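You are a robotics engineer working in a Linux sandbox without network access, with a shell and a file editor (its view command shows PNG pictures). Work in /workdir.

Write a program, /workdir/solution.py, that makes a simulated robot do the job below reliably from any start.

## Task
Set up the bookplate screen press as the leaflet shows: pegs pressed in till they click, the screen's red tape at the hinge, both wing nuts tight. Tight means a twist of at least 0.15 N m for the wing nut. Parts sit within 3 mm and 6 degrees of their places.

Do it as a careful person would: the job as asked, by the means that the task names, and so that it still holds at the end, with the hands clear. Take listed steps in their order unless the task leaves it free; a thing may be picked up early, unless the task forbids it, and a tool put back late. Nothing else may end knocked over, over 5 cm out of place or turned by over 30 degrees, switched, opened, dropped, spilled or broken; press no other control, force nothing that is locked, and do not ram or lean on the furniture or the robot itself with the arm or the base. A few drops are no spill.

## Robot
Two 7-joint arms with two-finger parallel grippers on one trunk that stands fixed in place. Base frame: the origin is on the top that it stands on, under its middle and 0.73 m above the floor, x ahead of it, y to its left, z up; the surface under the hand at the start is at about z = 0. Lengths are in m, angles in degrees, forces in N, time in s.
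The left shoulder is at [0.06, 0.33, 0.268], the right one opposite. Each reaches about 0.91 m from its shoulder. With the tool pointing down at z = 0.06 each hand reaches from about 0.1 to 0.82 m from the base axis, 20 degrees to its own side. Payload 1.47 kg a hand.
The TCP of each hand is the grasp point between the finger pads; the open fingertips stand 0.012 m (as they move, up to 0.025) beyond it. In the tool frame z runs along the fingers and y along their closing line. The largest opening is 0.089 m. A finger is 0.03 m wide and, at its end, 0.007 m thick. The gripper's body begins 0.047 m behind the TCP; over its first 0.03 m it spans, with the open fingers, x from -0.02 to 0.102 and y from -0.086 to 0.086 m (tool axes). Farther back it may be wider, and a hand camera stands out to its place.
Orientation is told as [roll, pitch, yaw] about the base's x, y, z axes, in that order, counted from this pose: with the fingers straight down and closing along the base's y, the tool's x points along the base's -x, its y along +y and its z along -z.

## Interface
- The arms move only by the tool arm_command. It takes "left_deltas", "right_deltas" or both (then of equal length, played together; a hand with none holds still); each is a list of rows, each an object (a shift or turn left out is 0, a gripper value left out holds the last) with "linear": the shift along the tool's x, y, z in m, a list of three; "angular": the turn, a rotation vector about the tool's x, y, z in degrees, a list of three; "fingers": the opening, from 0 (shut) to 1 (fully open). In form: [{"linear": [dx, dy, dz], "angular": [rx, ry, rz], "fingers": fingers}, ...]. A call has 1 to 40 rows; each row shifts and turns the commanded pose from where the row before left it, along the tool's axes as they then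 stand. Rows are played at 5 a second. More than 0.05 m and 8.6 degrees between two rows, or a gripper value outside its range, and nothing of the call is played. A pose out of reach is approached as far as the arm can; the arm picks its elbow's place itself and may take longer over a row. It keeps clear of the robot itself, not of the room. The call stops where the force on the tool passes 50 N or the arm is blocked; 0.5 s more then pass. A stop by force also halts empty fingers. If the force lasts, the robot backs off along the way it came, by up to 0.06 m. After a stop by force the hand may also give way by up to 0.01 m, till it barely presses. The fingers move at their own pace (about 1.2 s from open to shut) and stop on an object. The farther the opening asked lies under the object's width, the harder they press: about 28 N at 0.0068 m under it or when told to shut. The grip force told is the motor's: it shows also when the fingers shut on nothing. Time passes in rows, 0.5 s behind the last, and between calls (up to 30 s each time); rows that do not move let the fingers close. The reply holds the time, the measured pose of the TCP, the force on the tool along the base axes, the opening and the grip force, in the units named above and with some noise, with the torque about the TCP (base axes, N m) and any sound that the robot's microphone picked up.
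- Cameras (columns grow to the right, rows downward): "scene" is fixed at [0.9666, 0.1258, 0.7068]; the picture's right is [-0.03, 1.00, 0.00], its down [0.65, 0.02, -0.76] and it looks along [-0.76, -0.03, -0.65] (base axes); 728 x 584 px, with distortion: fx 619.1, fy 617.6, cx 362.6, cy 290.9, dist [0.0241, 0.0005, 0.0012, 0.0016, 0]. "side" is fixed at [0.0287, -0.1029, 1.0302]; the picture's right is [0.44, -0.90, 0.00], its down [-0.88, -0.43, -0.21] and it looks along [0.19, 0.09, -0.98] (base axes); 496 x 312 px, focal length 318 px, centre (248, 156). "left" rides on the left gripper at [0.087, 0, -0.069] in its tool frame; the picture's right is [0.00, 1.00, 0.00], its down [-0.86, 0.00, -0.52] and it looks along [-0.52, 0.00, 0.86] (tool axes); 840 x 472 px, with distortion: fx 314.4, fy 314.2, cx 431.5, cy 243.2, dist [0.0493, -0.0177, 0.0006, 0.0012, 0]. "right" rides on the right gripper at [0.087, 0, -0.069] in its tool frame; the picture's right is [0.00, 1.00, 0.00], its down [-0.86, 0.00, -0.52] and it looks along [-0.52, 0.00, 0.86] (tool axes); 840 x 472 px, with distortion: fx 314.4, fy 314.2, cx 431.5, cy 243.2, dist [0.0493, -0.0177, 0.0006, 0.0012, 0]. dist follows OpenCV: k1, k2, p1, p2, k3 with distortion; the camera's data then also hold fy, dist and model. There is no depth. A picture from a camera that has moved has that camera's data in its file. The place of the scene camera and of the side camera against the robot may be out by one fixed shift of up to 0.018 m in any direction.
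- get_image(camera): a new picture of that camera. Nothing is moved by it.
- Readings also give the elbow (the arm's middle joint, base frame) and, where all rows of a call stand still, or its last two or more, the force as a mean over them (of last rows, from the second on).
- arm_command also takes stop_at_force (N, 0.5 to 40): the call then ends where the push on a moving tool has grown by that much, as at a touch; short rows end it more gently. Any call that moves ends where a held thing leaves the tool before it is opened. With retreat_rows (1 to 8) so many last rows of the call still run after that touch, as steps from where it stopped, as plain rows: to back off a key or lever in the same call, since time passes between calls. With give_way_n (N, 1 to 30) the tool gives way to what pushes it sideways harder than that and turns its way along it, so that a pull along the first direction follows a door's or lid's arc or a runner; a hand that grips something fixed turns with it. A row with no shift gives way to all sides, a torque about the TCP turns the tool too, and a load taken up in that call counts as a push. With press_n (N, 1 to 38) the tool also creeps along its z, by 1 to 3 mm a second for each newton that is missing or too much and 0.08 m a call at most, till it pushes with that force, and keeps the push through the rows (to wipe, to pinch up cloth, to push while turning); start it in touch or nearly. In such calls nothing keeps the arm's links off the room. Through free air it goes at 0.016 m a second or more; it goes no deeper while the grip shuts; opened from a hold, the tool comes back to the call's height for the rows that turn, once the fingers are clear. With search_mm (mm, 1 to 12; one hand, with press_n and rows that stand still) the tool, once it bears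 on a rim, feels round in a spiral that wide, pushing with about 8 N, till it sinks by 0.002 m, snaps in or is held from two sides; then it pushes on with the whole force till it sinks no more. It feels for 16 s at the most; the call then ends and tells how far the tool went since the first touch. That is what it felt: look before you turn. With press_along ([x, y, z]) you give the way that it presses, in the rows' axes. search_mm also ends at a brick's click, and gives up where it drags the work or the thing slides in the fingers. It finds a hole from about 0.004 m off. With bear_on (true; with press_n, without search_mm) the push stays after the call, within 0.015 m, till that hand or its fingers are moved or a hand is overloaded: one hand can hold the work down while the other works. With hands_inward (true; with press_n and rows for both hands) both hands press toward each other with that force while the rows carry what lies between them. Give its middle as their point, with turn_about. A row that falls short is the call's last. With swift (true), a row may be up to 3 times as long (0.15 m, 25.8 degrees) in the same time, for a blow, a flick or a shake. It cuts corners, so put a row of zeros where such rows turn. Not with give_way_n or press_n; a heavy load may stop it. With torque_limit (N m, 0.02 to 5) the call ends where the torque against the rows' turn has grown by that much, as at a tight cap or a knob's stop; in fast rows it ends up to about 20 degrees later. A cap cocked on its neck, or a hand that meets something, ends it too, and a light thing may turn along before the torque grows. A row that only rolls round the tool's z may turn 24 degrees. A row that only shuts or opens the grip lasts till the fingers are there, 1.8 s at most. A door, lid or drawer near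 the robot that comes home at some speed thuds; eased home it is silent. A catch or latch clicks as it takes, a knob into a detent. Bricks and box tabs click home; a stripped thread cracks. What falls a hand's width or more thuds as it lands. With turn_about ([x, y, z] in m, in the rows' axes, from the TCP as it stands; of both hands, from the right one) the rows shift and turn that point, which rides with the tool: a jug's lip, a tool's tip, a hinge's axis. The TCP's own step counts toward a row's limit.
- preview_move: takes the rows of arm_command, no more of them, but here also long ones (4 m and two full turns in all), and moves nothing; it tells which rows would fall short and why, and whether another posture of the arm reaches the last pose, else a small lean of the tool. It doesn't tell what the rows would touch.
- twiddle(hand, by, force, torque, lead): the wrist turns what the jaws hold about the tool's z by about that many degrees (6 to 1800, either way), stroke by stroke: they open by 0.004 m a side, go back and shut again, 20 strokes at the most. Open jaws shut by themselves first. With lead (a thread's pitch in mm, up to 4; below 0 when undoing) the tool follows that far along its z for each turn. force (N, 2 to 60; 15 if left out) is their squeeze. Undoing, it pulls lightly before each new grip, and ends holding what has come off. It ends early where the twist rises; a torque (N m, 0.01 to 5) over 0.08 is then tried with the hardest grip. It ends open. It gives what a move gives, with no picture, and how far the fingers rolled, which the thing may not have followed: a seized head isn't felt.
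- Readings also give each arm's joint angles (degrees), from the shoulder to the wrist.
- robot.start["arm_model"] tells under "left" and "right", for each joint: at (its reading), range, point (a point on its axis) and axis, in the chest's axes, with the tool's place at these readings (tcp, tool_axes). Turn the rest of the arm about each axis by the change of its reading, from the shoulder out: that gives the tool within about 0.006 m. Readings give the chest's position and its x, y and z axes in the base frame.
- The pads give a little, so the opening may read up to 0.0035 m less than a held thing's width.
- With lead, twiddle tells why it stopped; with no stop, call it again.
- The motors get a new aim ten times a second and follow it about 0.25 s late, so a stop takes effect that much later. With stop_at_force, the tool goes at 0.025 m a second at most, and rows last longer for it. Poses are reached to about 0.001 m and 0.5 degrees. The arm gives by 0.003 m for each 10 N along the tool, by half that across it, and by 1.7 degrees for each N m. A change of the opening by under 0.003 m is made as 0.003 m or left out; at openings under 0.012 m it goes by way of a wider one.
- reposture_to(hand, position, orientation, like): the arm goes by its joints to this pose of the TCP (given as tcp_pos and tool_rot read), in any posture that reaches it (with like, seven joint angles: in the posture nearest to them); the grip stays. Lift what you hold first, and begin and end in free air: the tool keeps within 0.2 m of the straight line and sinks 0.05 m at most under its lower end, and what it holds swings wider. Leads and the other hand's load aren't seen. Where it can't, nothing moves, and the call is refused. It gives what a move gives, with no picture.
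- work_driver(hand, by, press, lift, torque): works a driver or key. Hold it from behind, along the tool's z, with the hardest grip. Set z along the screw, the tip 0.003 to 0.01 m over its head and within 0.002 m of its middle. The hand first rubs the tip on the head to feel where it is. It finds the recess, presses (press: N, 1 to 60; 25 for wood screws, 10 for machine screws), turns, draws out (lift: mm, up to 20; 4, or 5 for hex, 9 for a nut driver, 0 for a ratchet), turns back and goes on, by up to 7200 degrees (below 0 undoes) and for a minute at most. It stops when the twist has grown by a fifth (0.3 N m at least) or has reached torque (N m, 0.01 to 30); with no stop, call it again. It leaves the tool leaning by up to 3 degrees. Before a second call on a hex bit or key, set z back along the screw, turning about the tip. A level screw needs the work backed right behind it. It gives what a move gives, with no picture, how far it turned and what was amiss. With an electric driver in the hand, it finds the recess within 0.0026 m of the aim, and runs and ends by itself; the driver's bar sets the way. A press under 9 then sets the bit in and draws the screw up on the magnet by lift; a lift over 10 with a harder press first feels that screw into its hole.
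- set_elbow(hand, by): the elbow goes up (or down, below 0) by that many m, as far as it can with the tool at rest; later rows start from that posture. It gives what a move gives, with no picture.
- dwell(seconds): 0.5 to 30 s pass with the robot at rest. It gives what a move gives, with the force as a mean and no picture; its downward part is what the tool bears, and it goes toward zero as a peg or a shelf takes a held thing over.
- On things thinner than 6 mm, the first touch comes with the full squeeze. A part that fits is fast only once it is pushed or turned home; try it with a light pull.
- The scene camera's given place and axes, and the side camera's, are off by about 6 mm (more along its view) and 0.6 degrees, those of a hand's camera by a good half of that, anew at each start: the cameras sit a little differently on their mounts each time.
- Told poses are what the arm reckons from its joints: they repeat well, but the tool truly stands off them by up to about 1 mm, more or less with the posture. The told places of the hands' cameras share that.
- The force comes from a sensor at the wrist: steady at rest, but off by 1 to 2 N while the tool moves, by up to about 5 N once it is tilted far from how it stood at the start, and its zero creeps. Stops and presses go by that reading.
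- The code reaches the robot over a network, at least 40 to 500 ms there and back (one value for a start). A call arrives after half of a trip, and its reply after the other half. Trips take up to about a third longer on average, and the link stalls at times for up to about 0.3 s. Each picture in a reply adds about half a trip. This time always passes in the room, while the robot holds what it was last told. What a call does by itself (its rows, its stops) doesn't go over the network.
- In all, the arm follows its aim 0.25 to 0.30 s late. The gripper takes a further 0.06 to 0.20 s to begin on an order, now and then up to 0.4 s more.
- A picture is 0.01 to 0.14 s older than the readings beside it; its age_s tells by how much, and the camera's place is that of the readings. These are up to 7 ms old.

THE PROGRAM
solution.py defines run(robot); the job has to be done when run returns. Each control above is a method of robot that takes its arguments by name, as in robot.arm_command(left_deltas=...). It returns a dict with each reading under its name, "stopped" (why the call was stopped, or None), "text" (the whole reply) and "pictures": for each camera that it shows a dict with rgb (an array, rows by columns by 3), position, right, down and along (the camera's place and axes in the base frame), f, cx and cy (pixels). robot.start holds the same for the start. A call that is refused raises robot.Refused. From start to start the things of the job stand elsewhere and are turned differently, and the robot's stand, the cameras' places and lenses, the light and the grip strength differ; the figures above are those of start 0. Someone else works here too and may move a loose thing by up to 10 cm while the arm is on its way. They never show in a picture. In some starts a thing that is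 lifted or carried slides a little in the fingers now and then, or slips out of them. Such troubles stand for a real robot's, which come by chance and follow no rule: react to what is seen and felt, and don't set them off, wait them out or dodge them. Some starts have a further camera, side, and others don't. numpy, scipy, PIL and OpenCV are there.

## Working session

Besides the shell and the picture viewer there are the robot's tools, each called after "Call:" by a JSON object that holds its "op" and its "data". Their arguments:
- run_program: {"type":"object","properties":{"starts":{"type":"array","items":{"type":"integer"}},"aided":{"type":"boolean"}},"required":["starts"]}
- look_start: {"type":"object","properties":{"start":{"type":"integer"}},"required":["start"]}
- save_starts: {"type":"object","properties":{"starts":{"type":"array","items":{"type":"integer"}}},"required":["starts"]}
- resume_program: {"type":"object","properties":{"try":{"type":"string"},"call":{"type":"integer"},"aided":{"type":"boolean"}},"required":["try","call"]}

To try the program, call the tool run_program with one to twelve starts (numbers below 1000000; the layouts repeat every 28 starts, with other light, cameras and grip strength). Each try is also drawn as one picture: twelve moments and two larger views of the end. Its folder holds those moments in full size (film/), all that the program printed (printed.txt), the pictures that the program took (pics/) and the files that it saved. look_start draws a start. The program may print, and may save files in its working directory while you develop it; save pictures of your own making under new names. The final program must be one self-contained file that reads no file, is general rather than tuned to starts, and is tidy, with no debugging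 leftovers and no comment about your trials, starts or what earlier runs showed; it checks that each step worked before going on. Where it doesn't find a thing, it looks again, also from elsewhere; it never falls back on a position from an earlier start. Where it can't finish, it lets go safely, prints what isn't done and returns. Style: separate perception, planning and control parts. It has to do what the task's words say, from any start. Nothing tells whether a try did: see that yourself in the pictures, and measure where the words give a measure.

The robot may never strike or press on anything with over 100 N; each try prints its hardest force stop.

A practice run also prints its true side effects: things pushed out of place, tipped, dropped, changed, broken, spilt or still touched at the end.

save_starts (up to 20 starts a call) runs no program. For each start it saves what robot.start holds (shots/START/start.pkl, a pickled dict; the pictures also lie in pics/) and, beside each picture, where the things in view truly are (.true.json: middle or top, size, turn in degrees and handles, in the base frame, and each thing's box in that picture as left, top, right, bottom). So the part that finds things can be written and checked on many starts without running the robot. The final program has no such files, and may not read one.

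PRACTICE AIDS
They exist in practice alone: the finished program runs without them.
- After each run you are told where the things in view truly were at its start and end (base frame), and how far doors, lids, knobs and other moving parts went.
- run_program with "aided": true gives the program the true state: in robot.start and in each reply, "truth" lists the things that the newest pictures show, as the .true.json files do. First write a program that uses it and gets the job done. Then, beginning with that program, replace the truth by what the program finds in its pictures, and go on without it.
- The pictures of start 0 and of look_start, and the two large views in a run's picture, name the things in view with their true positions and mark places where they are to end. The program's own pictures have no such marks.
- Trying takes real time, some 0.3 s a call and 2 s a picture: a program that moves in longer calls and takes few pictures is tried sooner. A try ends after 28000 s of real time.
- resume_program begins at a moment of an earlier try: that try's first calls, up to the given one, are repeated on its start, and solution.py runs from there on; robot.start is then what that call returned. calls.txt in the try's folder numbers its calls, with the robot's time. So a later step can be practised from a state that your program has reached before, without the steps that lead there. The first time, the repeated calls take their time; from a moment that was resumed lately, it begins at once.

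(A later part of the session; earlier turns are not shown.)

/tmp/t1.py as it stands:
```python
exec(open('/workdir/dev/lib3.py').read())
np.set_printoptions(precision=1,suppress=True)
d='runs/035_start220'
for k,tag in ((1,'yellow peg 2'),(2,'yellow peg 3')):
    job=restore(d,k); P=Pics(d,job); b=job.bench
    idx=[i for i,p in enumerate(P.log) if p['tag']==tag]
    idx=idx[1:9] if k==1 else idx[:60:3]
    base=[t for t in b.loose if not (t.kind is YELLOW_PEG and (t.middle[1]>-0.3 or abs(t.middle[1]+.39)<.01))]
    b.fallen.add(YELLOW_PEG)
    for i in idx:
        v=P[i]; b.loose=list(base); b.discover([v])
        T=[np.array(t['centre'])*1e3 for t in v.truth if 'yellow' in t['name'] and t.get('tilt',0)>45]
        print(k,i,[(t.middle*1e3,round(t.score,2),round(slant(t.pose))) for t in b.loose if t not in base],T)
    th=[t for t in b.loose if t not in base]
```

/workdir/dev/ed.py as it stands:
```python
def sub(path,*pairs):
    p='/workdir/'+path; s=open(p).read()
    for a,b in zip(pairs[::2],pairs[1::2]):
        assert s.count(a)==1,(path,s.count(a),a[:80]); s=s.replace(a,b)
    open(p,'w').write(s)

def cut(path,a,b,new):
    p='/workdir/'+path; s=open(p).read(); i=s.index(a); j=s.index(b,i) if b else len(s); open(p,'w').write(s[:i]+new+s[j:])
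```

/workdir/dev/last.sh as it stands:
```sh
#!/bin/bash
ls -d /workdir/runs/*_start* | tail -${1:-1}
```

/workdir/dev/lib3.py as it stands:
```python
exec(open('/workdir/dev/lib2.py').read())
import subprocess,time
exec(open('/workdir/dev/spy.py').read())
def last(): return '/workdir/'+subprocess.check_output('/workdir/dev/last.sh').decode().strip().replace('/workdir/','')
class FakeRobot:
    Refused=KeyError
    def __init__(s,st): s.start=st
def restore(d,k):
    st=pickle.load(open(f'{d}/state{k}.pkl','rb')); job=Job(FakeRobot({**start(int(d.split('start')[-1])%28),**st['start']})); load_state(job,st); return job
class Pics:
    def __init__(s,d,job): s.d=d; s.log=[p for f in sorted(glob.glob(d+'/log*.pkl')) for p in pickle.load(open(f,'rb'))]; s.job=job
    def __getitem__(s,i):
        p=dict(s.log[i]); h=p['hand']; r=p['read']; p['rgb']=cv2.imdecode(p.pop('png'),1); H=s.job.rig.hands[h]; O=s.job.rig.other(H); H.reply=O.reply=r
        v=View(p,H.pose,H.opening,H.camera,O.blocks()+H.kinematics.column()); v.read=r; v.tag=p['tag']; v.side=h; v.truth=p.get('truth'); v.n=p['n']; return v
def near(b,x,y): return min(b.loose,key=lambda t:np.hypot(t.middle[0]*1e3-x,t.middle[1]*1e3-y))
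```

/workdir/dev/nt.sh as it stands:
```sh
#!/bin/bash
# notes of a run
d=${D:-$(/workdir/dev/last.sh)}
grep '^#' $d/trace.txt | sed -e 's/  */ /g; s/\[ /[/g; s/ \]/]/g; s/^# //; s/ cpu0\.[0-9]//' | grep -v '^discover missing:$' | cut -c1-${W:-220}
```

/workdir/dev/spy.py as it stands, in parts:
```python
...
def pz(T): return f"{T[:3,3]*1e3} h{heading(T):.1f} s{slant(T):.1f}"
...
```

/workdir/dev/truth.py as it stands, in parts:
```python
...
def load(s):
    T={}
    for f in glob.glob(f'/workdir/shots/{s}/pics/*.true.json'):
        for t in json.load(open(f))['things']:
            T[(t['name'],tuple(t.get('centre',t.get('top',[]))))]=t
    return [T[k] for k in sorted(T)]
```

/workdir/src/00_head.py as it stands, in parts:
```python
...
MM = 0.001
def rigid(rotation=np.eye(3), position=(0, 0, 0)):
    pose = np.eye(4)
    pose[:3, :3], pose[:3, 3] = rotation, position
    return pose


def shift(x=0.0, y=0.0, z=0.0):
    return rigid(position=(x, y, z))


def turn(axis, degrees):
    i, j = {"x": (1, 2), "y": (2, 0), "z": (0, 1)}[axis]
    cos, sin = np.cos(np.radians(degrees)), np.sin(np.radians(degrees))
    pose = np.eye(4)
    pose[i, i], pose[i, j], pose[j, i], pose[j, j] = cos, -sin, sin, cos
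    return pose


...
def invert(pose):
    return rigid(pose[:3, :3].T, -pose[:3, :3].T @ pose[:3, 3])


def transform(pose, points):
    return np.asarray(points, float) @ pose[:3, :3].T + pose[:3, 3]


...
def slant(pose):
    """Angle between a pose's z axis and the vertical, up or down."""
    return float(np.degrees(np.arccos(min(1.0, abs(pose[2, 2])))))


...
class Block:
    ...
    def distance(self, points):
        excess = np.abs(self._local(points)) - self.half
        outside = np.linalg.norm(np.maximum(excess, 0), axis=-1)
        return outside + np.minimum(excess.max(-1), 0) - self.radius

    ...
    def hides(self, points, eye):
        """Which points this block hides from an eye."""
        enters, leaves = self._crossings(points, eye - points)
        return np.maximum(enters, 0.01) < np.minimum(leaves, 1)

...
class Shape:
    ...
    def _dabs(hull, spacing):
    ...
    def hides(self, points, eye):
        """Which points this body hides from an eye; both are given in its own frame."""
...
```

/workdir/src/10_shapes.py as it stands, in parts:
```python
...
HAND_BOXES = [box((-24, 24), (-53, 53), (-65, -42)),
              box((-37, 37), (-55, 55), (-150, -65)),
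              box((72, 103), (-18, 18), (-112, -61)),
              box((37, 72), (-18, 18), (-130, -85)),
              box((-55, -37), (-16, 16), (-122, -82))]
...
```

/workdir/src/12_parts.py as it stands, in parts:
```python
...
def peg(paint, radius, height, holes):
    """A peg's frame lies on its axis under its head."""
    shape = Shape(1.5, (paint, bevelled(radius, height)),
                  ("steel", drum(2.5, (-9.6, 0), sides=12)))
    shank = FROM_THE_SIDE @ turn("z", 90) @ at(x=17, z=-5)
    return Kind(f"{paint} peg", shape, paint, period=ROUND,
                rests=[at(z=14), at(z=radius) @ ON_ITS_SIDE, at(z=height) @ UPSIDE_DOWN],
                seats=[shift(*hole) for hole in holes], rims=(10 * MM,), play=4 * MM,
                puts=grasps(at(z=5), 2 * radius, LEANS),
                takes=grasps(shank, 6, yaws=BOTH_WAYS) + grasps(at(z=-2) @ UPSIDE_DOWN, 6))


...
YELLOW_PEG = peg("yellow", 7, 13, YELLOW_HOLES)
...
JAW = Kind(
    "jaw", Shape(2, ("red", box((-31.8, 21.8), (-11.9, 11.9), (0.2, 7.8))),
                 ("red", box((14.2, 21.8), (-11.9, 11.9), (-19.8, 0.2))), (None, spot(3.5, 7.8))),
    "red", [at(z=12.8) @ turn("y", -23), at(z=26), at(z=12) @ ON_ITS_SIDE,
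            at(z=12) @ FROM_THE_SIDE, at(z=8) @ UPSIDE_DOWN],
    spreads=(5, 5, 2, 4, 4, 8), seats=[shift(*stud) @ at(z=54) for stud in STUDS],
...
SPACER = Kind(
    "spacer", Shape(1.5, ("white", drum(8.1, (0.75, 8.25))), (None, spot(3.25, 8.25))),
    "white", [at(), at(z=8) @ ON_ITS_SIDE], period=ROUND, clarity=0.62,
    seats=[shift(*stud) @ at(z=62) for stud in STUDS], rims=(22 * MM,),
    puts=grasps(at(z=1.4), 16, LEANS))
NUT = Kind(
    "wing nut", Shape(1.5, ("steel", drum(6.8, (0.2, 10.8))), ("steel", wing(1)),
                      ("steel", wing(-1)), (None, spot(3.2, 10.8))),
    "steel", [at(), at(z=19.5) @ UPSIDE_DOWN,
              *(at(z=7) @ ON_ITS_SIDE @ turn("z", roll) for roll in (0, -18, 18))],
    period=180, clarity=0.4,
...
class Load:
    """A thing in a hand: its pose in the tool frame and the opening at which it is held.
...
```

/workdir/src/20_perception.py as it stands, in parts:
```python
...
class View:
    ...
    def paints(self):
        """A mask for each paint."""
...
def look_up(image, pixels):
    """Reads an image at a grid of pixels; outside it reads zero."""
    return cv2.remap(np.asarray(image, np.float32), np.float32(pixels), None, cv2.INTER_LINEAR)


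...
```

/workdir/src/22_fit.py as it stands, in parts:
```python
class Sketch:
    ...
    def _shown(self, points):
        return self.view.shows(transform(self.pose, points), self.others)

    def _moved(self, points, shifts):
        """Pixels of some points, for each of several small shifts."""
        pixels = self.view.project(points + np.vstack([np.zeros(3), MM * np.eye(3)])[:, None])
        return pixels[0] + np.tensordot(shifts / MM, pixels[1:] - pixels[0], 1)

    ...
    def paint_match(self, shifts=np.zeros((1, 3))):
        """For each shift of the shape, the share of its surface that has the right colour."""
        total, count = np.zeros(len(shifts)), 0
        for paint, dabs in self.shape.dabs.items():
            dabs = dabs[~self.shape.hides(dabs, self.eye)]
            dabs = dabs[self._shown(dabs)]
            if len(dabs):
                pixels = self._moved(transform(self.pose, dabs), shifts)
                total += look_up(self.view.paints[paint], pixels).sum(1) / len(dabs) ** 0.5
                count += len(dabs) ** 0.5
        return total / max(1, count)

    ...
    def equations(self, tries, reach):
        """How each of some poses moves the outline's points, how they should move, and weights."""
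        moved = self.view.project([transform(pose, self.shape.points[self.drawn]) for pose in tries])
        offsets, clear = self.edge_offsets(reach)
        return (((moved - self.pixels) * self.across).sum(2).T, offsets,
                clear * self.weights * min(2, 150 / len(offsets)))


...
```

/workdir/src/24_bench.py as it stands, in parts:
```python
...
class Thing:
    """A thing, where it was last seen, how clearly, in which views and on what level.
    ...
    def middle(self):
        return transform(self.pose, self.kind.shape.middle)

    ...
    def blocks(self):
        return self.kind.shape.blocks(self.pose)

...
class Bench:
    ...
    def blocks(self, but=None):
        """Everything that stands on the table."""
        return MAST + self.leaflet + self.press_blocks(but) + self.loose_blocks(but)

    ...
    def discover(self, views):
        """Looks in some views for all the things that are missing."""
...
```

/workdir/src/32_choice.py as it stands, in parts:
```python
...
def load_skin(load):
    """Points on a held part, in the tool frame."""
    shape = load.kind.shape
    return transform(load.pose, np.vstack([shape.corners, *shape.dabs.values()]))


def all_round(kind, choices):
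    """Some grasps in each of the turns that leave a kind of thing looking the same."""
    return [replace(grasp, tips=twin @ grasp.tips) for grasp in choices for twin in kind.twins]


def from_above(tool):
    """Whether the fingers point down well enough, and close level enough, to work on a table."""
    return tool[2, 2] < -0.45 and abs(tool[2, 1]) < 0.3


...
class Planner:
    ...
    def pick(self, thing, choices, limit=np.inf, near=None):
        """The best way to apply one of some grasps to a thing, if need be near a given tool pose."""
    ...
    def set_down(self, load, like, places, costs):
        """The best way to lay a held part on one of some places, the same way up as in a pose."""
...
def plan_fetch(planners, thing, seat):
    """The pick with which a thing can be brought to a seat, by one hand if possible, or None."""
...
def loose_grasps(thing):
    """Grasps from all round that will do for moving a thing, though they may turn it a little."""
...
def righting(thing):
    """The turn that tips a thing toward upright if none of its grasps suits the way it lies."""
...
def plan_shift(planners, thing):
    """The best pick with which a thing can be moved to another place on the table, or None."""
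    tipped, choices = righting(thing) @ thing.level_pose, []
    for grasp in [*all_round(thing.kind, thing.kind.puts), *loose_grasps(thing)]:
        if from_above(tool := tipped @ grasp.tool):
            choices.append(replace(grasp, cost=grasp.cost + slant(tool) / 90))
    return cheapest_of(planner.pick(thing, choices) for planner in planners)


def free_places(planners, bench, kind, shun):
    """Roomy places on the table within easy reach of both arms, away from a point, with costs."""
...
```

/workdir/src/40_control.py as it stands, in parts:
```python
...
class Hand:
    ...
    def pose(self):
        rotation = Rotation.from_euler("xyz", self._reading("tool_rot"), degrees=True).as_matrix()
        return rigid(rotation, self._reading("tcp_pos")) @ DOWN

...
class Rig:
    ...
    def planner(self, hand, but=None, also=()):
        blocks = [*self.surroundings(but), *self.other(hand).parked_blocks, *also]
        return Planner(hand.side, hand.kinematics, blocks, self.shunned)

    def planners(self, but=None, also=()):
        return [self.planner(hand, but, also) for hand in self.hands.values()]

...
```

View /tmp/o.png

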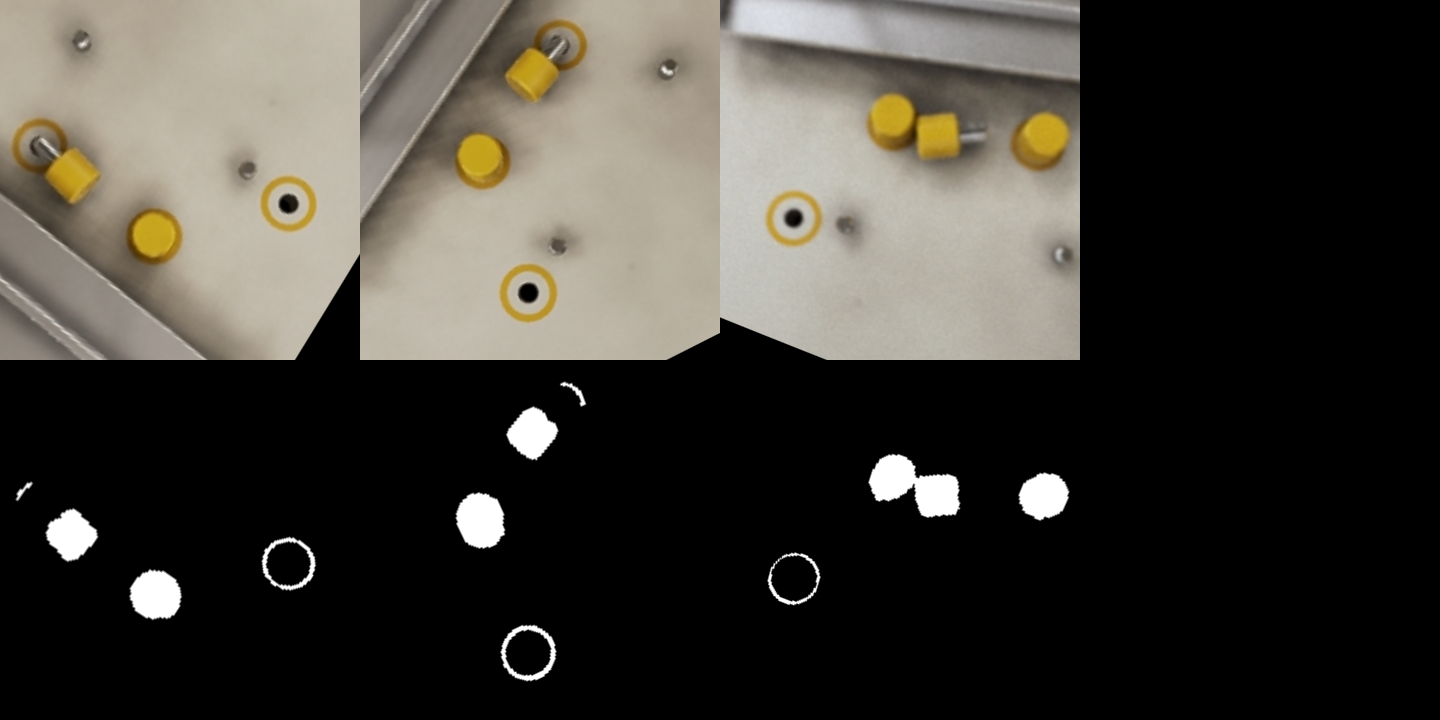

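```bash
cd /workdir && sed -n 1,42p src/10_shapes.py && export OMP_NUM_THREADS=1 && sed -i 's/                  ("steel", drum(2.5, (-9.6, 0), sides=12)))/                  (None, drum(2.5, (-9.6, 0), sides=12)))/' src/12_parts.py && python3 /tmp/t1.py 2>&1 | sed 's/array//g; s/np.float[0-9]*//g'
```

```text
# ======================================================================================
# Dimensions
# ======================================================================================

# ---- The robot

MAX_OPENING = 89 * MM
PAD_HALF_WIDTH = 15.5 * MM
CAMERA_SEAT = np.array([87, 0, -69]) * MM
HAND_BOXES = [box((-24, 24), (-53, 53), (-65, -42)),
              box((-37, 37), (-55, 55), (-150, -65)),
              box((72, 103), (-18, 18), (-112, -61)),
              box((37, 72), (-18, 18), (-130, -85)),
              box((-55, -37), (-16, 16), (-122, -82))]
MAST = [Block.around(np.eye(4), box((-2, 2), (-2, 2), (-50, 0)), 47 * MM),
        Block.around(np.eye(4), box((-100, 70), (-25, 25), (88, 108))),
        Block.around(np.eye(4), box((-32, 32), (-32, 32), (30, 90))),
        Block.around(shift(z=0.1) @ turn("y", -12), box((-18, 18), (-16, 16), (0, 900)))]
TABLE = Block.around(np.eye(4), box((-500, 1000), (-1000, 1000), (-100, 0)))


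def finger_reach(opening):
    """How far the fingertips stand beyond the TCP; they swing on 55 mm links."""
    return 25.4 * MM - 55 * MM + np.sqrt((55 * MM) ** 2 - (opening / 2 - 9 * MM) ** 2)


def finger_boxes(opening):
    """Pad, backing and knuckle of both fingers in the tool frame."""
    side, tip = opening / 2 / MM, finger_reach(opening) / MM
    return [box(x, sign * (side + np.array(y)), tip + np.array(z))
            for x, y, z in (((-15.5, 15.5), (0, 7), (-42, 0)),
                            ((-9, 9), (7, 13), (-50, -8)),
                            ((-15, 15), (0, 19), (-70, -42)),
                            ((-12, 12), (19, 50 - side / 5), (-88, -56)))
            for sign in (1, -1)]


# ---- The press board. Its frame lies on the table under the middle of the hinge; x points from
# the pegs to the hinge.

1 22 [(([ 373.2, -173.2,   26.8]), (0.76), 90)] [([ 372., -183.,   27.])]
1 23 [(([ 372.7, -183.3,   26.8]), (1.13), 90)] [([ 372., -183.,   27.])]
1 24 [(([ 372.6, -182.8,   26.8]), (0.92), 90)] [([ 372., -183.,   27.])]
1 25 [(([ 372.2, -183.1,   26.7]), (1.11), 90)] [([ 372., -183.,   27.])]
1 26 [(([ 339.6, -118.1,   35.6]), (1.13), 0)] [([ 372., -183.,   27.])]
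1 27 [(([ 373.3, -183. ,   26.9]), (0.99), 90)] [([ 372., -183.,   27.])]
1 28 [(([ 372.7, -183. ,   26.8]), (0.97), 90)] [([ 372., -183.,   27.])]
1 29 [(([ 335.2, -117.1,   35.4]), (1.13), 0)] [([ 372., -183.,   27.])]
2 40 [(([ 369.8, -164.4,   26.9]), (1.02), 90)] [([ 369., -165.,   27.])]
2 43 [(([ 369.2, -164.3,   26.9]), (1.03), 90)] [([ 369., -165.,   27.])]
2 46 [(([ 369.8, -164.8,   26.9]), (0.94), 90)] [([ 369., -165.,   27.])]
2 49 [(([ 366.7, -155.3,   27. ]), (0.93), 90)] [([ 369., -165.,   27.])]
2 52 [(([ 369. , -164.6,   26.9]), (0.94), 90)] [([ 369., -165.,   27.])]
2 55 [(([ 369.7, -164.7,   26.8]), (0.95), 90)] [([ 369., -165.,   27.])]
2 58 [(([ 367.1, -155.3,   26.8]), (0.77), 90)] [([ 369., -165.,   27.])]
2 61 [(([ 367.1, -155.4,   26.8]), (0.96), 90)] [([ 369., -165.,   27.])]
2 64 [(([ 369.4, -163.7,   26.8]), (0.99), 90)] [([ 369., -165.,   27.])]
2 67 [(([ 368.8, -164.4,   26.9]), (0.93), 90)] [([ 369., -165.,   27.])]
2 70 [(([ 367.1, -155.5,   26.9]), (0.87), 90)] [([ 369., -165.,   27.])]
2 73 [] [([ 369., -165.,   27.])]
2 76 [] [([ 369., -165.,   27.])]
2 79 [] [([ 369., -165.,   27.])]
2 82 [] [([ 369., -165.,   27.])]
2 85 [] [([ 369., -165.,   27.])]
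2 88 [] [([ 369., -165.,   27.])]
2 91 [] [([ 369., -165.,   27.])]
2 94 [] [([ 369., -165.,   27.])]
2 97 [] [([ 369., -165.,   27.])]
```

```bash
cd /workdir && grep -n "^class Shape" -A75 src/00_head.py
```

```text
163:class Shape:
164-    """A body made of painted convex solids, with sample points on its edges and faces."""
165-
166-    def __init__(self, spacing, *solids):
167-        self.solids = [corners for _, corners in solids]
168-        self.corners = np.vstack(self.solids)
169-        self.middle = (self.corners.min(0) + self.corners.max(0)) / 2
170-        self.radius = np.linalg.norm(self.corners - self.middle, axis=1).max()
171-        hulls = [ConvexHull(corners) for corners in self.solids]
172-        planes = [np.unique(hull.equations.round(6), axis=0) for hull in hulls]
173-        self.planes = np.vstack(planes)
174-        self.groups = np.cumsum([0] + [len(group) for group in planes[:-1]])
175-        edges = np.array([row for hull in hulls for row in self._edges(hull, spacing * MM)])
176-        self.points, self.tangents, self.sides = edges[:, 0], edges[:, 1], edges[:, 2:]
177-        on_level_face = np.abs(self.sides[..., 2]).max(1) > 0.99
178-        self.creased = (edges[:, 2] * edges[:, 3]).sum(1) < np.where(on_level_face, 0.8, 0.5)
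179-        self.dabs = {}
180-        for (paint, _), hull in zip(solids, hulls):
181-            if paint:
182-                self.dabs[paint] = np.vstack([self.dabs.get(paint, np.zeros((0, 3))),
183-                                              self._dabs(hull, 2 * spacing * MM)])
184-
185-    @staticmethod
186-    def _edges(hull, spacing):
187-        for face, neighbours in enumerate(hull.neighbors):
188-            for opposite, other in enumerate(neighbours):
189-                sides = hull.equations[[face, other], :3]
190-                if other > face and sides[0] @ sides[1] < 0.995:
191-                    a, b = hull.points[np.delete(hull.simplices[face], opposite)]
192-                    length = np.linalg.norm(b - a)
193-                    count = max(1, round(length / spacing))
194-                    for share in (np.arange(count) + 0.5) / count:
195-                        yield a + share * (b - a), (b - a) / length, *sides
196-
197-    @staticmethod
198-    def _dabs(hull, spacing):
199-        triangles = hull.points[hull.simplices]
200-        spans = triangles[:, 1:] - triangles[:, :1]
201-        areas = np.linalg.norm(np.cross(spans[:, 0], spans[:, 1]), axis=1)
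202-        random, count = np.random.default_rng(0), int(hull.area / spacing ** 2) + 1
203-        faces = random.choice(len(areas), count, p=areas / areas.sum())
204-        points = np.einsum("ni,nij->nj", random.dirichlet((1, 1, 1), count), triangles[faces])
205-        return points + 0.1 * MM * hull.equations[faces, :3]
206-
207-    def blocks(self, pose):
208-        return [Block.around(pose, corners) for corners in self.solids
209-                if np.ptp(corners[:, 2]) > 0.4 * MM]
210-
211-    def hides(self, points, eye):
212-        """Which points this body hides from an eye; both are given in its own frame."""
213-        here = points @ self.planes[:, :3].T + self.planes[:, 3]
214-        there = self.planes[:, :3] @ eye + self.planes[:, 3]
215-        crossing = here / np.where(here == there, 1e-9, here - there)
216-        enters = np.where(here > 0, np.where(there > 0, 2, crossing), 0)
217-        leaves = np.where((here <= 0) & (there > 0), crossing, 1)
218-        return (np.maximum.reduceat(enters, self.groups, axis=1)
219-                < np.minimum.reduceat(leaves, self.groups, axis=1)).any(1)
220-
221-    def outline(self, eye):
222-        """The indices of the edge points that show from an eye."""
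223-        facing = np.einsum("nij,nj->ni", self.sides, eye - self.points) > 0
224-        drawn = np.flatnonzero(np.where(facing.all(1), self.creased, facing.any(1)))
225-        lifted = (self.points[drawn] + 0.1 * MM * self.sides[drawn].sum(1)
226-                  + 0.002 * (eye - self.points[drawn]))
227-        return drawn[~self.hides(lifted, eye)]
```

```bash
cd /workdir && export OMP_NUM_THREADS=1 && grep -n "dabs" src/*.py | grep -v "^src/00" ; cat > /tmp/e2.py <<'E'
exec(open('/workdir/dev/ed.py').read())
sub('src/00_head.py','''                self.dabs[paint] = np.vstack([self.dabs.get(paint, np.zeros((0, 3))),''','''                self.dabs[paint] = np.vstack([self.dabs.get(paint, np.zeros((0, 2, 3))),''',
'''    def _dabs(hull, spacing):
''','''    def _dabs(hull, spacing):
        """Points strewn over a solid's surface, each with the normal there."""
''',
'''        return points + 0.1 * MM * hull.equations[faces, :3]
''','''        normals = hull.equations[faces, :3]
        return np.stack([points + 0.1 * MM * normals, normals], 1)
''')
sub('src/22_fit.py','''            dabs = dabs[~self.shape.hides(dabs, self.eye)]
            dabs = dabs[self._shown(dabs)]
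            if len(dabs):
                pixels = self._moved(transform(self.pose, dabs), shifts)
                total += look_up(self.view.paints[paint], pixels).sum(1) / len(dabs) ** 0.5
                count += len(dabs) ** 0.5
''','''            dabs = dabs[~self.shape.hides(dabs[:, 0], self.eye)]
            points, normals = dabs[self._shown(dabs[:, 0])].transpose(1, 0, 2)
            if len(points):
                facing = np.clip(3 * normals @ self.eye / np.linalg.norm(self.eye), 0.01, 1)
                pixels = self._moved(transform(self.pose, points), shifts)
                total += look_up(self.view.paints[paint], pixels) @ facing / facing.sum() ** 0.5
                count += facing.sum() ** 0.5
''')
sub('src/32_choice.py','''    return transform(load.pose, np.vstack([shape.corners, *shape.dabs.values()]))''','''    dabs = [dabs[:, 0] for dabs in shape.dabs.values()]
    return transform(load.pose, np.vstack([shape.corners, *dabs]))''')
E
python3 /tmp/e2.py; python3 /tmp/t1.py 2>&1 | sed 's/array//g; s/np.float[0-9]*//g' | head -20; cat dev/t_survey.py; cat dev/t_insp.py
```

```text
src/22_fit.py:49:        for paint, dabs in self.shape.dabs.items():
src/22_fit.py:50:            dabs = dabs[~self.shape.hides(dabs, self.eye)]
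src/22_fit.py:51:            dabs = dabs[self._shown(dabs)]
src/22_fit.py:52:            if len(dabs):
src/22_fit.py:53:                pixels = self._moved(transform(self.pose, dabs), shifts)
src/22_fit.py:54:                total += look_up(self.view.paints[paint], pixels).sum(1) / len(dabs) ** 0.5
src/22_fit.py:55:                count += len(dabs) ** 0.5
src/22_fit.py:60:        view, greys = self.view, GREYS.intersection(self.shape.dabs)
src/32_choice.py:26:    return transform(load.pose, np.vstack([shape.corners, *shape.dabs.values()]))
1 22 [(([ 373.2, -173.2,   26.8]), (0.81), 90), (([ 373.1, -183.4,   27.5]), (0.75), 83)] [([ 372., -183.,   27.])]
1 23 [(([ 372.7, -183.3,   26.8]), (1.21), 90)] [([ 372., -183.,   27.])]
1 24 [(([ 372.6, -182.8,   26.8]), (0.94), 90)] [([ 372., -183.,   27.])]
1 25 [(([ 372.2, -183.1,   26.7]), (1.16), 90)] [([ 372., -183.,   27.])]
1 26 [(([ 372.7, -183.2,   26.8]), (1.1), 90)] [([ 372., -183.,   27.])]
1 27 [(([ 373.3, -183. ,   26.9]), (1.05), 90)] [([ 372., -183.,   27.])]
1 28 [(([ 372.7, -183. ,   26.8]), (1.09), 90)] [([ 372., -183.,   27.])]
1 29 [(([ 373.4, -183.6,   26.8]), (1.15), 90)] [([ 372., -183.,   27.])]
2 40 [(([ 369.8, -164.4,   26.9]), (1.07), 90)] [([ 369., -165.,   27.])]
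2 43 [(([ 369.2, -164.3,   26.9]), (1.1), 90)] [([ 369., -165.,   27.])]
2 46 [(([ 369.8, -164.8,   26.9]), (0.98), 90)] [([ 369., -165.,   27.])]
2 49 [(([ 367.2, -155.2,   26.9]), (0.99), 90)] [([ 369., -165.,   27.])]
2 52 [(([ 369. , -164.6,   26.9]), (1.0), 90)] [([ 369., -165.,   27.])]
2 55 [(([ 369.7, -164.7,   26.8]), (0.96), 90)] [([ 369., -165.,   27.])]
2 58 [(([ 367.1, -155.3,   26.8]), (0.79), 90)] [([ 369., -165.,   27.])]
2 61 [(([ 367.4, -156.2,   26.9]), (1.12), 90)] [([ 369., -165.,   27.])]
2 64 [(([ 369.4, -163.7,   26.8]), (1.06), 90)] [([ 369., -165.,   27.])]
2 67 [(([ 368.8, -164.4,   26.9]), (0.95), 90)] [([ 369., -165.,   27.])]
2 70 [(([ 367.3, -155.5,   26.8]), (0.96), 90)] [([ 369., -165.,   27.])]
2 73 [] [([ 369., -165.,   27.])]
# replays the survey pictures of runs: t_survey.py DIRS
exec(open('/workdir/dev/lib3.py').read())
KN={'yellow':YELLOW_PEG,'black':BLACK_PEG,'platen':PLATEN,'screen':SCREEN,'clamp':JAW,'spacer':SPACER,'wing':NUT,'squeegee':SQUEEGEE,'rack':RACK,'jaw rest':JAW_REST}
def check(b,T):
    out=[]
    for th in b.loose:
        c=[t for t in T if any(k in t['name'] and K is th.kind for k,K in KN.items())]; t=min(c,key=lambda t:np.linalg.norm(th.middle-t['centre'])) if c else None
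        e=np.linalg.norm(th.middle-t['centre'])*1e3 if t else 999; tilt=np.degrees(np.arccos(np.clip(th.pose[2,2],-1,1)))
        out.append('%s %.2f'%(th.kind.name[:2]+th.kind.name[-1],th.score)+(' ERR%.0f t%.0f/%s %s'%(e,tilt,t and t['tilt'],(th.middle*1e3).round()) if e>5 or abs(tilt-t['tilt'])>8 else ''))
    return ', '.join(out)+' MISSING '+str([(k.name,b.missing(k)) for k in b.SEARCH_ORDER if b.missing(k)])
if __name__=='__main__':
  for d in sys.argv[1:]:
    job=restore(d,0); P=Pics(d,job); b=job.bench; V=[P[i] for i in range(len(P.log)) if P.log[i]['tag'].startswith('finding')]; T=alltruth(V)
    print(d,len(V),'\n was:',check(b,T))
    ov=[v for v in V if abs(v.eye[2]-.35)<.01 and abs(v.eye[0]-.3)<.04]; b.loose=[]; b.seen*=0; t0=time.time(); b.discover(ov)
    print(' now:',len(ov),check(b,T),'%.0fs'%(time.time()-t0))
exec(open('/workdir/dev/lib3.py').read())
np.set_printoptions(precision=1)
def states(d): return sorted(int(f.split('state')[-1][:-4]) for f in glob.glob(d+'/state*.pkl'))
SE=[None]+[(K,s) for K in STEPS for s in K.seats]
_c=Fit.convinces
def conv(f,k,expected=False): print(f'e{f.edge:.2f} p{f.paint:.2f} s{f.share:.2f}',end=' '); return _c(f,k,expected)
Fit.convinces=conv; ims=[]
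for d in sys.argv[1:]:
  for k in states(d):
    if not k: continue
    job=restore(d,k); P=Pics(d,job); n=pickle.load(open(f'{d}/state{k}.pkl','rb'))['n']; i=max(j for j,p in enumerate(P.log) if p['n']<=n); v=P[i]; b=job.bench
    K,seat=SE[k]; part=min((p for p in b.fitted if p.kind is K),key=lambda p:gap(p.pose,seat)[0]); t=time.time()
    print(k,K.name,end=' '); ok=b.inspect(part,v); print(ok,dz(seat,part.pose),f'{time.time()-t:.1f}s')
    ims.append(overlay(v,K.shape,b.board@part.pose,K.shape.radius*2.6+.01,250,b.blocks(but=part)))
ims+=[ims[0]*0]*(-len(ims)%5)
cv2.imwrite('/tmp/a.png',np.vstack([np.hstack(ims[k:k+5]) for k in range(0,len(ims),5)])[...,::-1])
```

```bash
cd /workdir && export OMP_NUM_THREADS=1 && cat > /tmp/t3.py <<'E'
exec(open('/workdir/dev/lib3.py').read())
np.set_printoptions(precision=1,suppress=True)
d='runs/035_start220'
for k,i in ((1,27),(2,43),(2,61)):
    job=restore(d,k); P=Pics(d,job); b=job.bench
    b.loose=[t for t in b.loose if not (t.kind is YELLOW_PEG and (t.middle[1]>-0.3 or abs(t.middle[1]+.39)<.01))]
    b.fallen.add(YELLOW_PEG); b.discover([P[i]]); t=b.loose[-1]; t0=time.time()
    p=plan_fetch(job.rig.planners(t),t,b.board@YELLOW_PEG.seats[k]); q=plan_shift(job.rig.planners(t),t)
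    print(t.middle*1e3,p and (p.side,p.cost,p.opening),q and (q.side,q.cost,q.opening,pz(q.tool)),time.time()-t0)
E
python3 /tmp/t3.py & python3 dev/t_survey.py $(ls -d runs/035_* | head -6) | cut -c1-330; wait
```

```text
[ 373.3 -183.    26.9] None ('left', np.float64(1.9891663279441476), np.float64(0.031), '[ 374.2 -183.1   49.7] h-7.5 s15.0') 1.049431324005127
[ 369.2 -164.3   26.9] None None 0.8744931221008301
[ 367.4 -156.2   26.9] None ('left', np.float64(2.3307938559730497), np.float64(0.04), '[ 368.2 -155.8   49.7] h-152.4 s15.0') 0.9462649822235107
runs/035_start196 17 
 was: scn 1.25, pln 1.43, jaw 1.21, jaw 1.18, yeg 1.22, yeg 1.14, yeg 1.13, blg 1.17, blg 0.96, pek 1.09, jat 1.28, spr 1.37, spr 1.37, wit 0.97, wit 0.84, sqe 1.14 MISSING []
 now: 7 scn 1.26, pln 1.43, jaw 1.21, jaw 1.18, yeg 1.26, yeg 1.20, yeg 1.17, blg 1.27, blg 1.02, pek 1.12, jat 1.34, spr 1.40, spr 1.37, wit 0.98, wit 0.82, sqe 1.14 MISSING [] 14s
runs/035_start197 18 
 was: scn 1.26, pln 1.38, jaw 1.21, jaw 1.20, yeg 1.29, yeg 1.18, yeg 1.11, blg 0.99, blg 0.94, pek 1.15, jat 1.39, spr 1.43, spr 1.36, wit 0.99, wit 0.93, sqe 1.17 MISSING []
 now: 7 scn 1.28, pln 1.38, jaw 1.22, jaw 1.21, yeg 1.34, yeg 1.20, yeg 0.89, blg 1.04, blg 1.01, pek 1.17, jat 1.41, spr 1.43, spr 1.37, wit 0.99, wit 0.93, sqe 1.17 MISSING [] 15s
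runs/035_start201 17 
 was: scn 1.31, pln 1.41, jaw 1.24, jaw 1.19, yeg 1.13, yeg 1.12, yeg 1.12, blg 1.06, blg 0.89, pek 1.08, jat 1.16, spr 1.23, spr 1.22, wit 1.01, wit 0.87, sqe 0.99 MISSING []
 now: 7 scn 1.32, pln 1.41, jaw 1.24, jaw 1.22, yeg 1.19, yeg 1.16, yeg 1.15, blg 1.12, blg 0.94, pek 1.11, jat 1.20, spr 1.24, spr 1.23, wit 1.01, wit 0.88, sqe 0.98 MISSING [] 14s
runs/035_start202 17 
 was: scn 1.29, pln 1.38, jaw 1.27, jaw 1.19, yeg 1.21, yeg 1.14, yeg 1.13, blg 1.15, blg 1.15, pek 1.20, jat 1.26, spr 1.37, spr 1.23, wit 0.92, wit 0.85, sqe 1.19 MISSING []
 now: 7 scn 1.30, pln 1.39, jaw 1.28, jaw 1.20, yeg 1.26, yeg 1.22, yeg 1.17, blg 1.22, blg 1.21, pek 1.21, jat 1.29, spr 1.37, spr 1.24, wit 0.92, wit 0.86, sqe 1.19 MISSING [] 13s
runs/035_start207 19 
 was: scn 1.25, pln 1.40, jaw 1.23, jaw 1.18, yeg 1.03, yeg 1.03, yeg 1.02, blg 1.04, pek 1.03, jat 1.31, spr 1.38, spr 1.29, wit 0.96, wit 0.78, sqe 1.07, blg 1.08 MISSING []
 now: 7 scn 1.27, pln 1.40, jaw 1.23, jaw 1.19, yeg 1.10, yeg 1.07, yeg 1.07, blg 1.10, blg 0.74, pek 1.05, jat 1.37, spr 1.40, spr 1.31, wit 0.97, wit 0.68, sqe 1.07 MISSING [('black peg', 1), ('wing nut', 1)] 22s
runs/035_start210 17 
 was: scn 1.27, pln 1.39, jaw 1.30, jaw 1.14, yeg 1.18, yeg 1.15, yeg 1.14, blg 1.10, blg 0.89, pek 1.12, jat 1.38, spr 1.35, spr 1.33, wit 1.05, wit 0.93, sqe 1.19 MISSING []
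 now: 7 scn 1.27, pln 1.40, jaw 1.30, jaw 1.20, yeg 1.21, yeg 1.20, yeg 1.18, blg 1.17, blg 0.95, pek 1.12, jat 1.38, spr 1.37, spr 1.36, wit 1.06, wit 0.94, sqe 1.20 MISSING [] 16s
```

```bash
cd /workdir && D=runs/035_start223 W=150 dev/nt.sh | sed -n '/STATE 10d/,/STATE 11 /p' | grep -v '^route\|^measure_board\|^fit_load' | head -50
```

```text
STATE 10d call 743
PRINT spacer 2: the spacer slipped out of the fingers
discover spacer[359. -66. 8.]1.02 missing:
PICK spacer [359.1 -66.2 8.] left cost2.4 slant15 open33
remeasure spacer True [0.1 -0.1 0.][-0.2 0. 0.] sc1.02>1.06 TRUE d[0.1 -0.1 -0.1] y122.0 t90
LAYDOWN
lower limit2.0 above-0.7 off[-0.1 -0.2] F[-0.5 0.4 2.6] click0
remeasure spacer True [0.2 -0.8 3.7][14.6 -3.9 3.4] sc0.00>1.22 TRUE d[0.9 0.3 0.] y131.0 t90
PICK spacer [333.9 -244.7 8.] left cost2.2 slant15 open31
remeasure spacer True [-0.1 -0.7 -0.6][-0. 0.4 -0.] sc1.22>1.22 TRUE d[0.5 -0.2 -0.6] y131.0 t90
LAYDOWN
lower limit2.0 above-1.7 off[0.4 -0.1] F[-0.7 0.9 3.4] click0
remeasure spacer True [-1.4 -1.8 11.2][0. 178.2 24.3] sc0.00>1.27 TRUE d[0. 0.3 0.2] y-30.0 t90
PICK spacer [379. -273.7 8.2] left cost2.1 slant15 open31
remeasure spacer True [-0.4 -0.9 -0.9][0.1 0.3 -0.] sc1.27>1.27 TRUE d[-0. -0.7 -0.7] y-30.0 t90
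LAYDOWN
lower limit2.0 above-1.9 off[-0.1 -0.1] F[-0.4 0.6 3.2] click0
remeasure spacer True [-0.4 -1.9 12.2][0.2 -178.3 -23.9] sc0.00>1.16 TRUE d[0.6 0.1 0.1] y90.0 t90
PICK spacer [327.6 -246.9 8.1] left cost2.2 slant15 open31
remeasure spacer True [-0.4 -0.4 -0.9][0.2 0.9 -0.] sc1.16>1.16 TRUE d[-0.3 -0.2 -0.4] y90.0 t90
LAYDOWN
lower limit2.0 above-1.6 off[0.4 -0.1] F[-0.4 1.4 2.9] click0
remeasure spacer True [-0.8 -2.3 12.5][0.2 178.2 23.7] sc0.00>1.29 TRUE d[-0.1 0.8 0.1] y-31.0 t90
PICK spacer [378.9 -275.2 8.1] left cost2.2 slant15 open31
remeasure spacer True [-0.3 -0.7 -0.8][0. 0.1 -0.] sc1.29>1.29 TRUE d[-0.3 -0. -0.6] y-31.0 t90
LAYDOWN
lower limit2.0 above-1.4 off[0.4 0.] F[0.3 0.2 3.2] click0
remeasure spacer True [-0.8 -2.6 13.1][0.3 178.3 23.9] sc0.00>1.16 TRUE d[1.1 -0.4 0.1] y90.0 t90
PICK spacer [327.1 -246.4 8.1] left cost2.2 slant15 open31
remeasure spacer True [-0. -0.4 8.5][0. -179.9 -0.7] sc1.16>1.16 TRUE d[0.6 -0.4 -0.3] y90.0 t90
PICK spacer [326.6 -246.4 7.7] left cost2.2 slant15 open31
remeasure spacer True [0. -0. 0.3][0.2 0.3 0.] sc1.16>1.16 TRUE d[0.2 -0.5 -0.3] y90.0 t90
LAYDOWN
lower limit2.0 above-1.6 off[-0.1 -0.4] F[-0.7 1.6 3.2] click0
remeasure spacer True [0.5 1.1 0.3][15.7 1.1 0.3] sc0.00>1.31 TRUE d[0.4 0.9 0.1] y151.0 t90
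PICK spacer [381.4 -273.1 8.1] left cost2.5 slant15 open33
remeasure spacer True [0.1 -1. 9.9][0. 180. 0.] sc1.31>1.31 TRUE d[0.1 0.1 -0.9] y151.0 t90
PRINT spacer 2: no spacer could be picked up
PICK squeegee [480.5 -225.2 25.7] right cost0.0 slant1 open30
remeasure squeegee True [-1. 0. 1.1][0. 0.3 0.1] sc1.19>1.19 TRUE d[-0.4 0.7 0.8] y-88.0 t0
LAYDOWN
lower limit2.0 above-0.4 off[0.4 -0.2] F[-0.5 -0.3 3.5] click0
remeasure squeegee True [-0.6 -0.1 0.6][-0.5 2.3 0.3] sc0.00>1.03 TRUE d[-0.5 0.2 1.6] y-28.0 t0
forget spacer [381.1 -273.9 7.1]
PRINT spacer 2: no hand can bring the spacer from where it lies to its place
discover spacer[381. -273. 8.]1.08 missing:
PICK spacer [380.7 -273. 8.] left cost2.4 slant15 open33
remeasure spacer True [0.8 -1.1 9.3][-0. -176.3 -0.3] sc1.08>1.08 TRUE d[0. 0.4 -1.] y151.0 t90
forget spacer [381. -273.6 7.]
PRINT spacer 2: no hand can bring the spacer from where it lies to its place
```

```bash
cd /workdir && export OMP_NUM_THREADS=1 && cat > /tmp/e3.py <<'E'
exec(open('/workdir/dev/ed.py').read())
sub('src/32_choice.py','''    tipped, choices = righting(thing) @ thing.level_pose, []
    for grasp in [*all_round(thing.kind, thing.kind.puts), *loose_grasps(thing)]:
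        if from_above(tool := tipped @ grasp.tool):
            choices.append(replace(grasp, cost=grasp.cost + slant(tool) / 90))
''','''    tipped, choices = righting(thing) @ thing.level_pose, []
    floor = transform(tipped, thing.kind.shape.corners)[:, 2].min()
    for grasp in [*all_round(thing.kind, thing.kind.puts), *loose_grasps(thing)]:
        tool = tipped @ grasp.tool
        if from_above(tool) and transform(tool, np.vstack(HAND_BOXES))[:, 2].min() > floor + 8 * MM:
            choices.append(replace(grasp, cost=grasp.cost + (slant(tool) / 50) ** 2))
''')
E
python3 /tmp/e3.py; cat > /tmp/t4.py <<'E'
exec(open('/workdir/dev/lib3.py').read())
np.set_printoptions(precision=1,suppress=True)
rng=np.random.default_rng(int(sys.argv[1]))
for d in sys.argv[2:]:
  for kind,rests,k in ((SPACER,SPACER.rests[1:],10),(JAW,JAW.rests[2:],8),(NUT,NUT.rests[1:2],12)):
   for rest in rests:
    job=restore(d,k); b=job.bench; b.loose=[t for t in b.loose if t.kind is not kind]; pl=job.rig.planners()
    while True:
        p=b.grid[rng.integers(len(b.grid))]
        if min(B.distance(p+(0,0,.01)) for B in b.blocks()+b.walls)>kind.shape.radius+.003 and .24<min(np.linalg.norm(p-q.kinematics.base) for q in pl)<.55 and p[0]>.15: break
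    t=Thing(kind,shift(*p)@turn('z',rng.uniform(0,360))@rest,1.2); b.loose.append(t); t0=time.time()
    q=plan_shift(job.rig.planners(t),t); out=f'{d[-3:]} {kind.name} {pz(t.pose)} '
    if q:
        b.loose.remove(t); load=Load(kind,invert(q.tool)@t.pose,q.grasp.width); load.rest=rigid((righting(t)@t.pose)[:3,:3],t.middle)
        P=job.rig.planner(job.rig.hands[q.side]); r=P.set_down(load,load.rest,*free_places(job.rig.planners(),b,kind,t.middle))
        out+=f'{q.side} c{q.cost:.1f} s{180-slant(q.tool) if slant(q.tool)>90 else slant(q.tool):.0f} -> '+(f'c{r.cost:.1f} s{slant(r.tool):.0f}' if r else 'NO SETDOWN')
    print(out if q else out+'NONE',f'{time.time()-t0:.0f}s')
E
python3 /tmp/t4.py 1 runs/035_start223 runs/035_start196 runs/035_start197 & python3 /tmp/t4.py 2 runs/035_start201 runs/035_start202 runs/035_start207 > /tmp/o2; wait; cat /tmp/o2
```

```text
223 spacer [ 256.1 -272.2    8. ] h-17.8 s90.0 right c3.6 s45 -> NO SETDOWN 0s
223 jaw [ 206.1 -322.2   12. ] h-162.1 s90.0 NONE 0s
223 jaw [ 481.1 -297.2   12. ] h-166.3 s90.0 NONE 0s
223 jaw [181.1 -97.2   8. ] h73.2 s0.0 left c3.6 s30 -> c0.3 s46 1s
223 wing nut [181.1 677.8  19.5] h94.4 s0.0 left c3.1 s30 -> c0.0 s45 0s
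196 spacer [305.3 679.8   8. ] h-6.9 s90.0 left c3.1 s30 -> NO SETDOWN 0s
196 jaw [ 505.3 -245.2   12. ] h-165.2 s90.0 right c2.2 s45 -> c0.2 s30 0s
196 jaw [180.3 -95.2  12. ] h-174.2 s90.0 left c3.3 s30 -> c0.2 s45 0s
196 jaw [155.3 -20.2   8. ] h-135.5 s0.0 right c3.0 s45 -> c0.2 s30 0s
196 wing nut [205.3 254.8  19.5] h-29.8 s0.0 left c4.3 s37 -> NO SETDOWN 0s
197 spacer [406.7 228.4   8. ] h14.3 s90.0 NONE 1s
197 jaw [331.7 578.4  12. ] h165.4 s90.0 left c2.4 s30 -> c0.3 s45 0s
197 jaw [206.7 428.4  12. ] h-129.1 s90.0 right c2.8 s45 -> c0.2 s33 1s
197 jaw [381.7 653.4   8. ] h93.6 s0.0 left c2.8 s45 -> c0.2 s33 0s
197 wing nut [ 206.7 -496.6   19.5] h-176.6 s0.0 right c3.1 s30 -> c0.1 s45 0s
201 spacer [152.6 106.4   8. ] h-66.9 s90.0 right c4.0 s30 -> NO SETDOWN 1s
201 jaw [352.6 481.4  12. ] h-123.3 s90.0 left c2.3 s37 -> c0.5 s38 1s
201 jaw [152.6 381.4  12. ] h54.0 s90.0 NONE 0s
201 jaw [352.6 631.4   8. ] h155.7 s0.0 left c3.5 s30 -> c0.1 s46 0s
201 wing nut [452.6 306.4  19.5] h152.2 s0.0 left c3.1 s30 -> c0.1 s45 0s
202 spacer [459.2 272.5   8. ] h141.0 s90.0 left c2.6 s30 -> c0.1 s45 0s
202 jaw [184.2  22.5  12. ] h-176.0 s90.0 NONE 0s
202 jaw [ 209.2 -702.5   12. ] h-39.2 s90.0 right c2.3 s37 -> c0.5 s38 1s
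202 jaw [ 184.2 -577.5    8. ] h-27.3 s0.0 right c3.3 s45 -> c0.0 s30 0s
202 wing nut [ 309.2 -702.5   19.5] h-110.2 s0.0 NONE 0s
207 spacer [ 281.  -120.1    8. ] h-115.3 s90.0 NONE 0s
207 jaw [306.  604.9  12. ] h-128.0 s90.0 left c2.3 s37 -> c0.6 s38 1s
207 jaw [ 256.  -570.1   12. ] h-174.0 s90.0 right c2.4 s30 -> c0.1 s45 0s
207 jaw [381.  629.9   8. ] h-49.6 s0.0 left c2.7 s30 -> c0.4 s45 0s
207 wing nut [ 281.  -545.1   19.5] h-38.8 s0.0 right c3.1 s30 -> c0.1 s45 0s
```

```bash
cd /workdir && export OMP_NUM_THREADS=1 && cat > /tmp/t5.py <<'E'
exec(open('/workdir/dev/lib3.py').read())
np.set_printoptions(precision=2,suppress=True)
for d,p,h in (('223',(.2561,-.2722),-17.8),('196',(.3053,.6798),-6.9),('197',(.4067,.2284),14.3)):
    kind=SPACER; job=restore('runs/035_start'+d,10); b=job.bench; b.loose=[t for t in b.loose if t.kind is not kind]
    t=Thing(kind,shift(*p)@turn('z',h)@kind.rests[1],1.2)
    tipped=righting(t)@t.level_pose; print(d,'board',pz(b.board),pz(tipped))
    floor = transform(tipped, kind.shape.corners)[:, 2].min()
    for g in loose_grasps(t):
        tool=tipped@g.tool; T=t.pose@g.tool
        if from_above(tool) and from_above(T) and abs(tool[2,1])<.1:
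            low=transform(tool, np.vstack(HAND_BOXES))[:, 2].min()-floor
            q=[P.pick(t,[g]) for P in job.rig.planners(t)]
            load=Load(kind,invert(g.tool),g.width); load.rest=rigid((righting(t)@t.pose)[:3,:3],t.middle)
            r=job.rig.planners()[0].set_down(load,load.rest,*free_places(job.rig.planners(),b,kind,t.middle))
            print(f' c{g.cost:.1f} w{g.width*1e3:.0f} s{slant(T):.0f}>{slant(tool):.0f} y{tool[2,1]:.2f} low{low*1e3:.0f} lowpick{transform(T, np.vstack(HAND_BOXES))[:, 2].min()*1e3:.0f}',[x and round(x.cost,1) for x in q],r and round(r.cost,1))
E
python3 /tmp/t5.py | sed 's/np.float64//g'; grep -n "def slant" -A4 src/00_head.py
```

```text
223 board [406.36 180.27   0.  ] h0.2 s0.0 [ 299.45 -137.19  176.79] h-17.8 s15.0
 c1.4 w16 s15>60 y0.00 low6 lowpick62 [None, None] 0.7
 c1.7 w16 s30>45 y0.00 low28 lowpick32 [None, None] 0.2
 c1.9 w16 s37>38 y0.00 low36 lowpick18 [None, None] 0.0
 c2.0 w16 s45>30 y0.00 low45 lowpick0 [None, None] 0.1
 c2.3 w16 s60>15 y0.00 low60 lowpick-31 [None, None] 0.1
 c1.4 w16 s15>60 y-0.00 low-46 lowpick64 [None, None] None
 c1.7 w16 s30>45 y-0.00 low-15 lowpick55 [None, None] None
 c1.9 w16 s37>38 y-0.00 low2 lowpick50 [None, None] 0.4
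 c2.0 w16 s45>30 y-0.00 low22 lowpick43 [None, None] 0.1
 c2.3 w16 s60>15 y-0.00 low58 lowpick21 [None, None] 0.0
196 board [456.19 129.62   0.  ] h-0.1 s0.0 [ 242.87  163.9  -685.24] h-6.9 s15.0
 c1.4 w16 s15>60 y0.00 low6 lowpick62 [(2.9), None] 0.5
 c1.7 w16 s30>45 y0.00 low28 lowpick32 [(2.9), None] 0.1
 c1.9 w16 s37>38 y0.00 low36 lowpick18 [(3.2), None] 0.1
 c2.0 w16 s45>30 y0.00 low45 lowpick0 [None, None] 0.0
 c2.3 w16 s60>15 y0.00 low60 lowpick-31 [None, None] 0.1
 c1.4 w16 s15>60 y-0.00 low-46 lowpick64 [(2.9), None] None
 c1.7 w16 s30>45 y-0.00 low-15 lowpick55 [(2.9), None] None
 c1.9 w16 s37>38 y-0.00 low2 lowpick50 [(2.9), None] 0.4
 c2.0 w16 s45>30 y-0.00 low22 lowpick43 [(3.4), None] 0.1
 c2.3 w16 s60>15 y-0.00 low58 lowpick21 [None, None] 0.0
197 board [457.16  79.79   0.  ] h0.0 s0.0 [ 426.92  149.08 -114.68] h14.3 s15.0
 c1.4 w16 s15>60 y0.00 low-46 lowpick64 [(1.9), (1.9)] None
 c1.7 w16 s30>45 y0.00 low-15 lowpick55 [None, None] None
 c1.9 w16 s37>38 y0.00 low2 lowpick50 [None, None] 0.4
 c2.0 w16 s45>30 y0.00 low22 lowpick43 [None, None] 0.0
 c2.3 w16 s60>15 y0.00 low58 lowpick21 [None, None] 0.0
 c1.4 w16 s15>60 y-0.00 low6 lowpick62 [None, None] 1.2
 c1.7 w16 s30>45 y-0.00 low28 lowpick32 [None, None] 0.3
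 c1.9 w16 s37>38 y-0.00 low36 lowpick18 [None, None] 0.1
 c2.0 w16 s45>30 y-0.00 low45 lowpick0 [None, None] 0.0
 c2.3 w16 s60>15 y-0.00 low60 lowpick-31 [None, None] 0.0
86:def slant(pose):
87-    """Angle between a pose's z axis and the vertical, up or down."""
88-    return float(np.degrees(np.arccos(min(1.0, abs(pose[2, 2])))))
89-
90-
```

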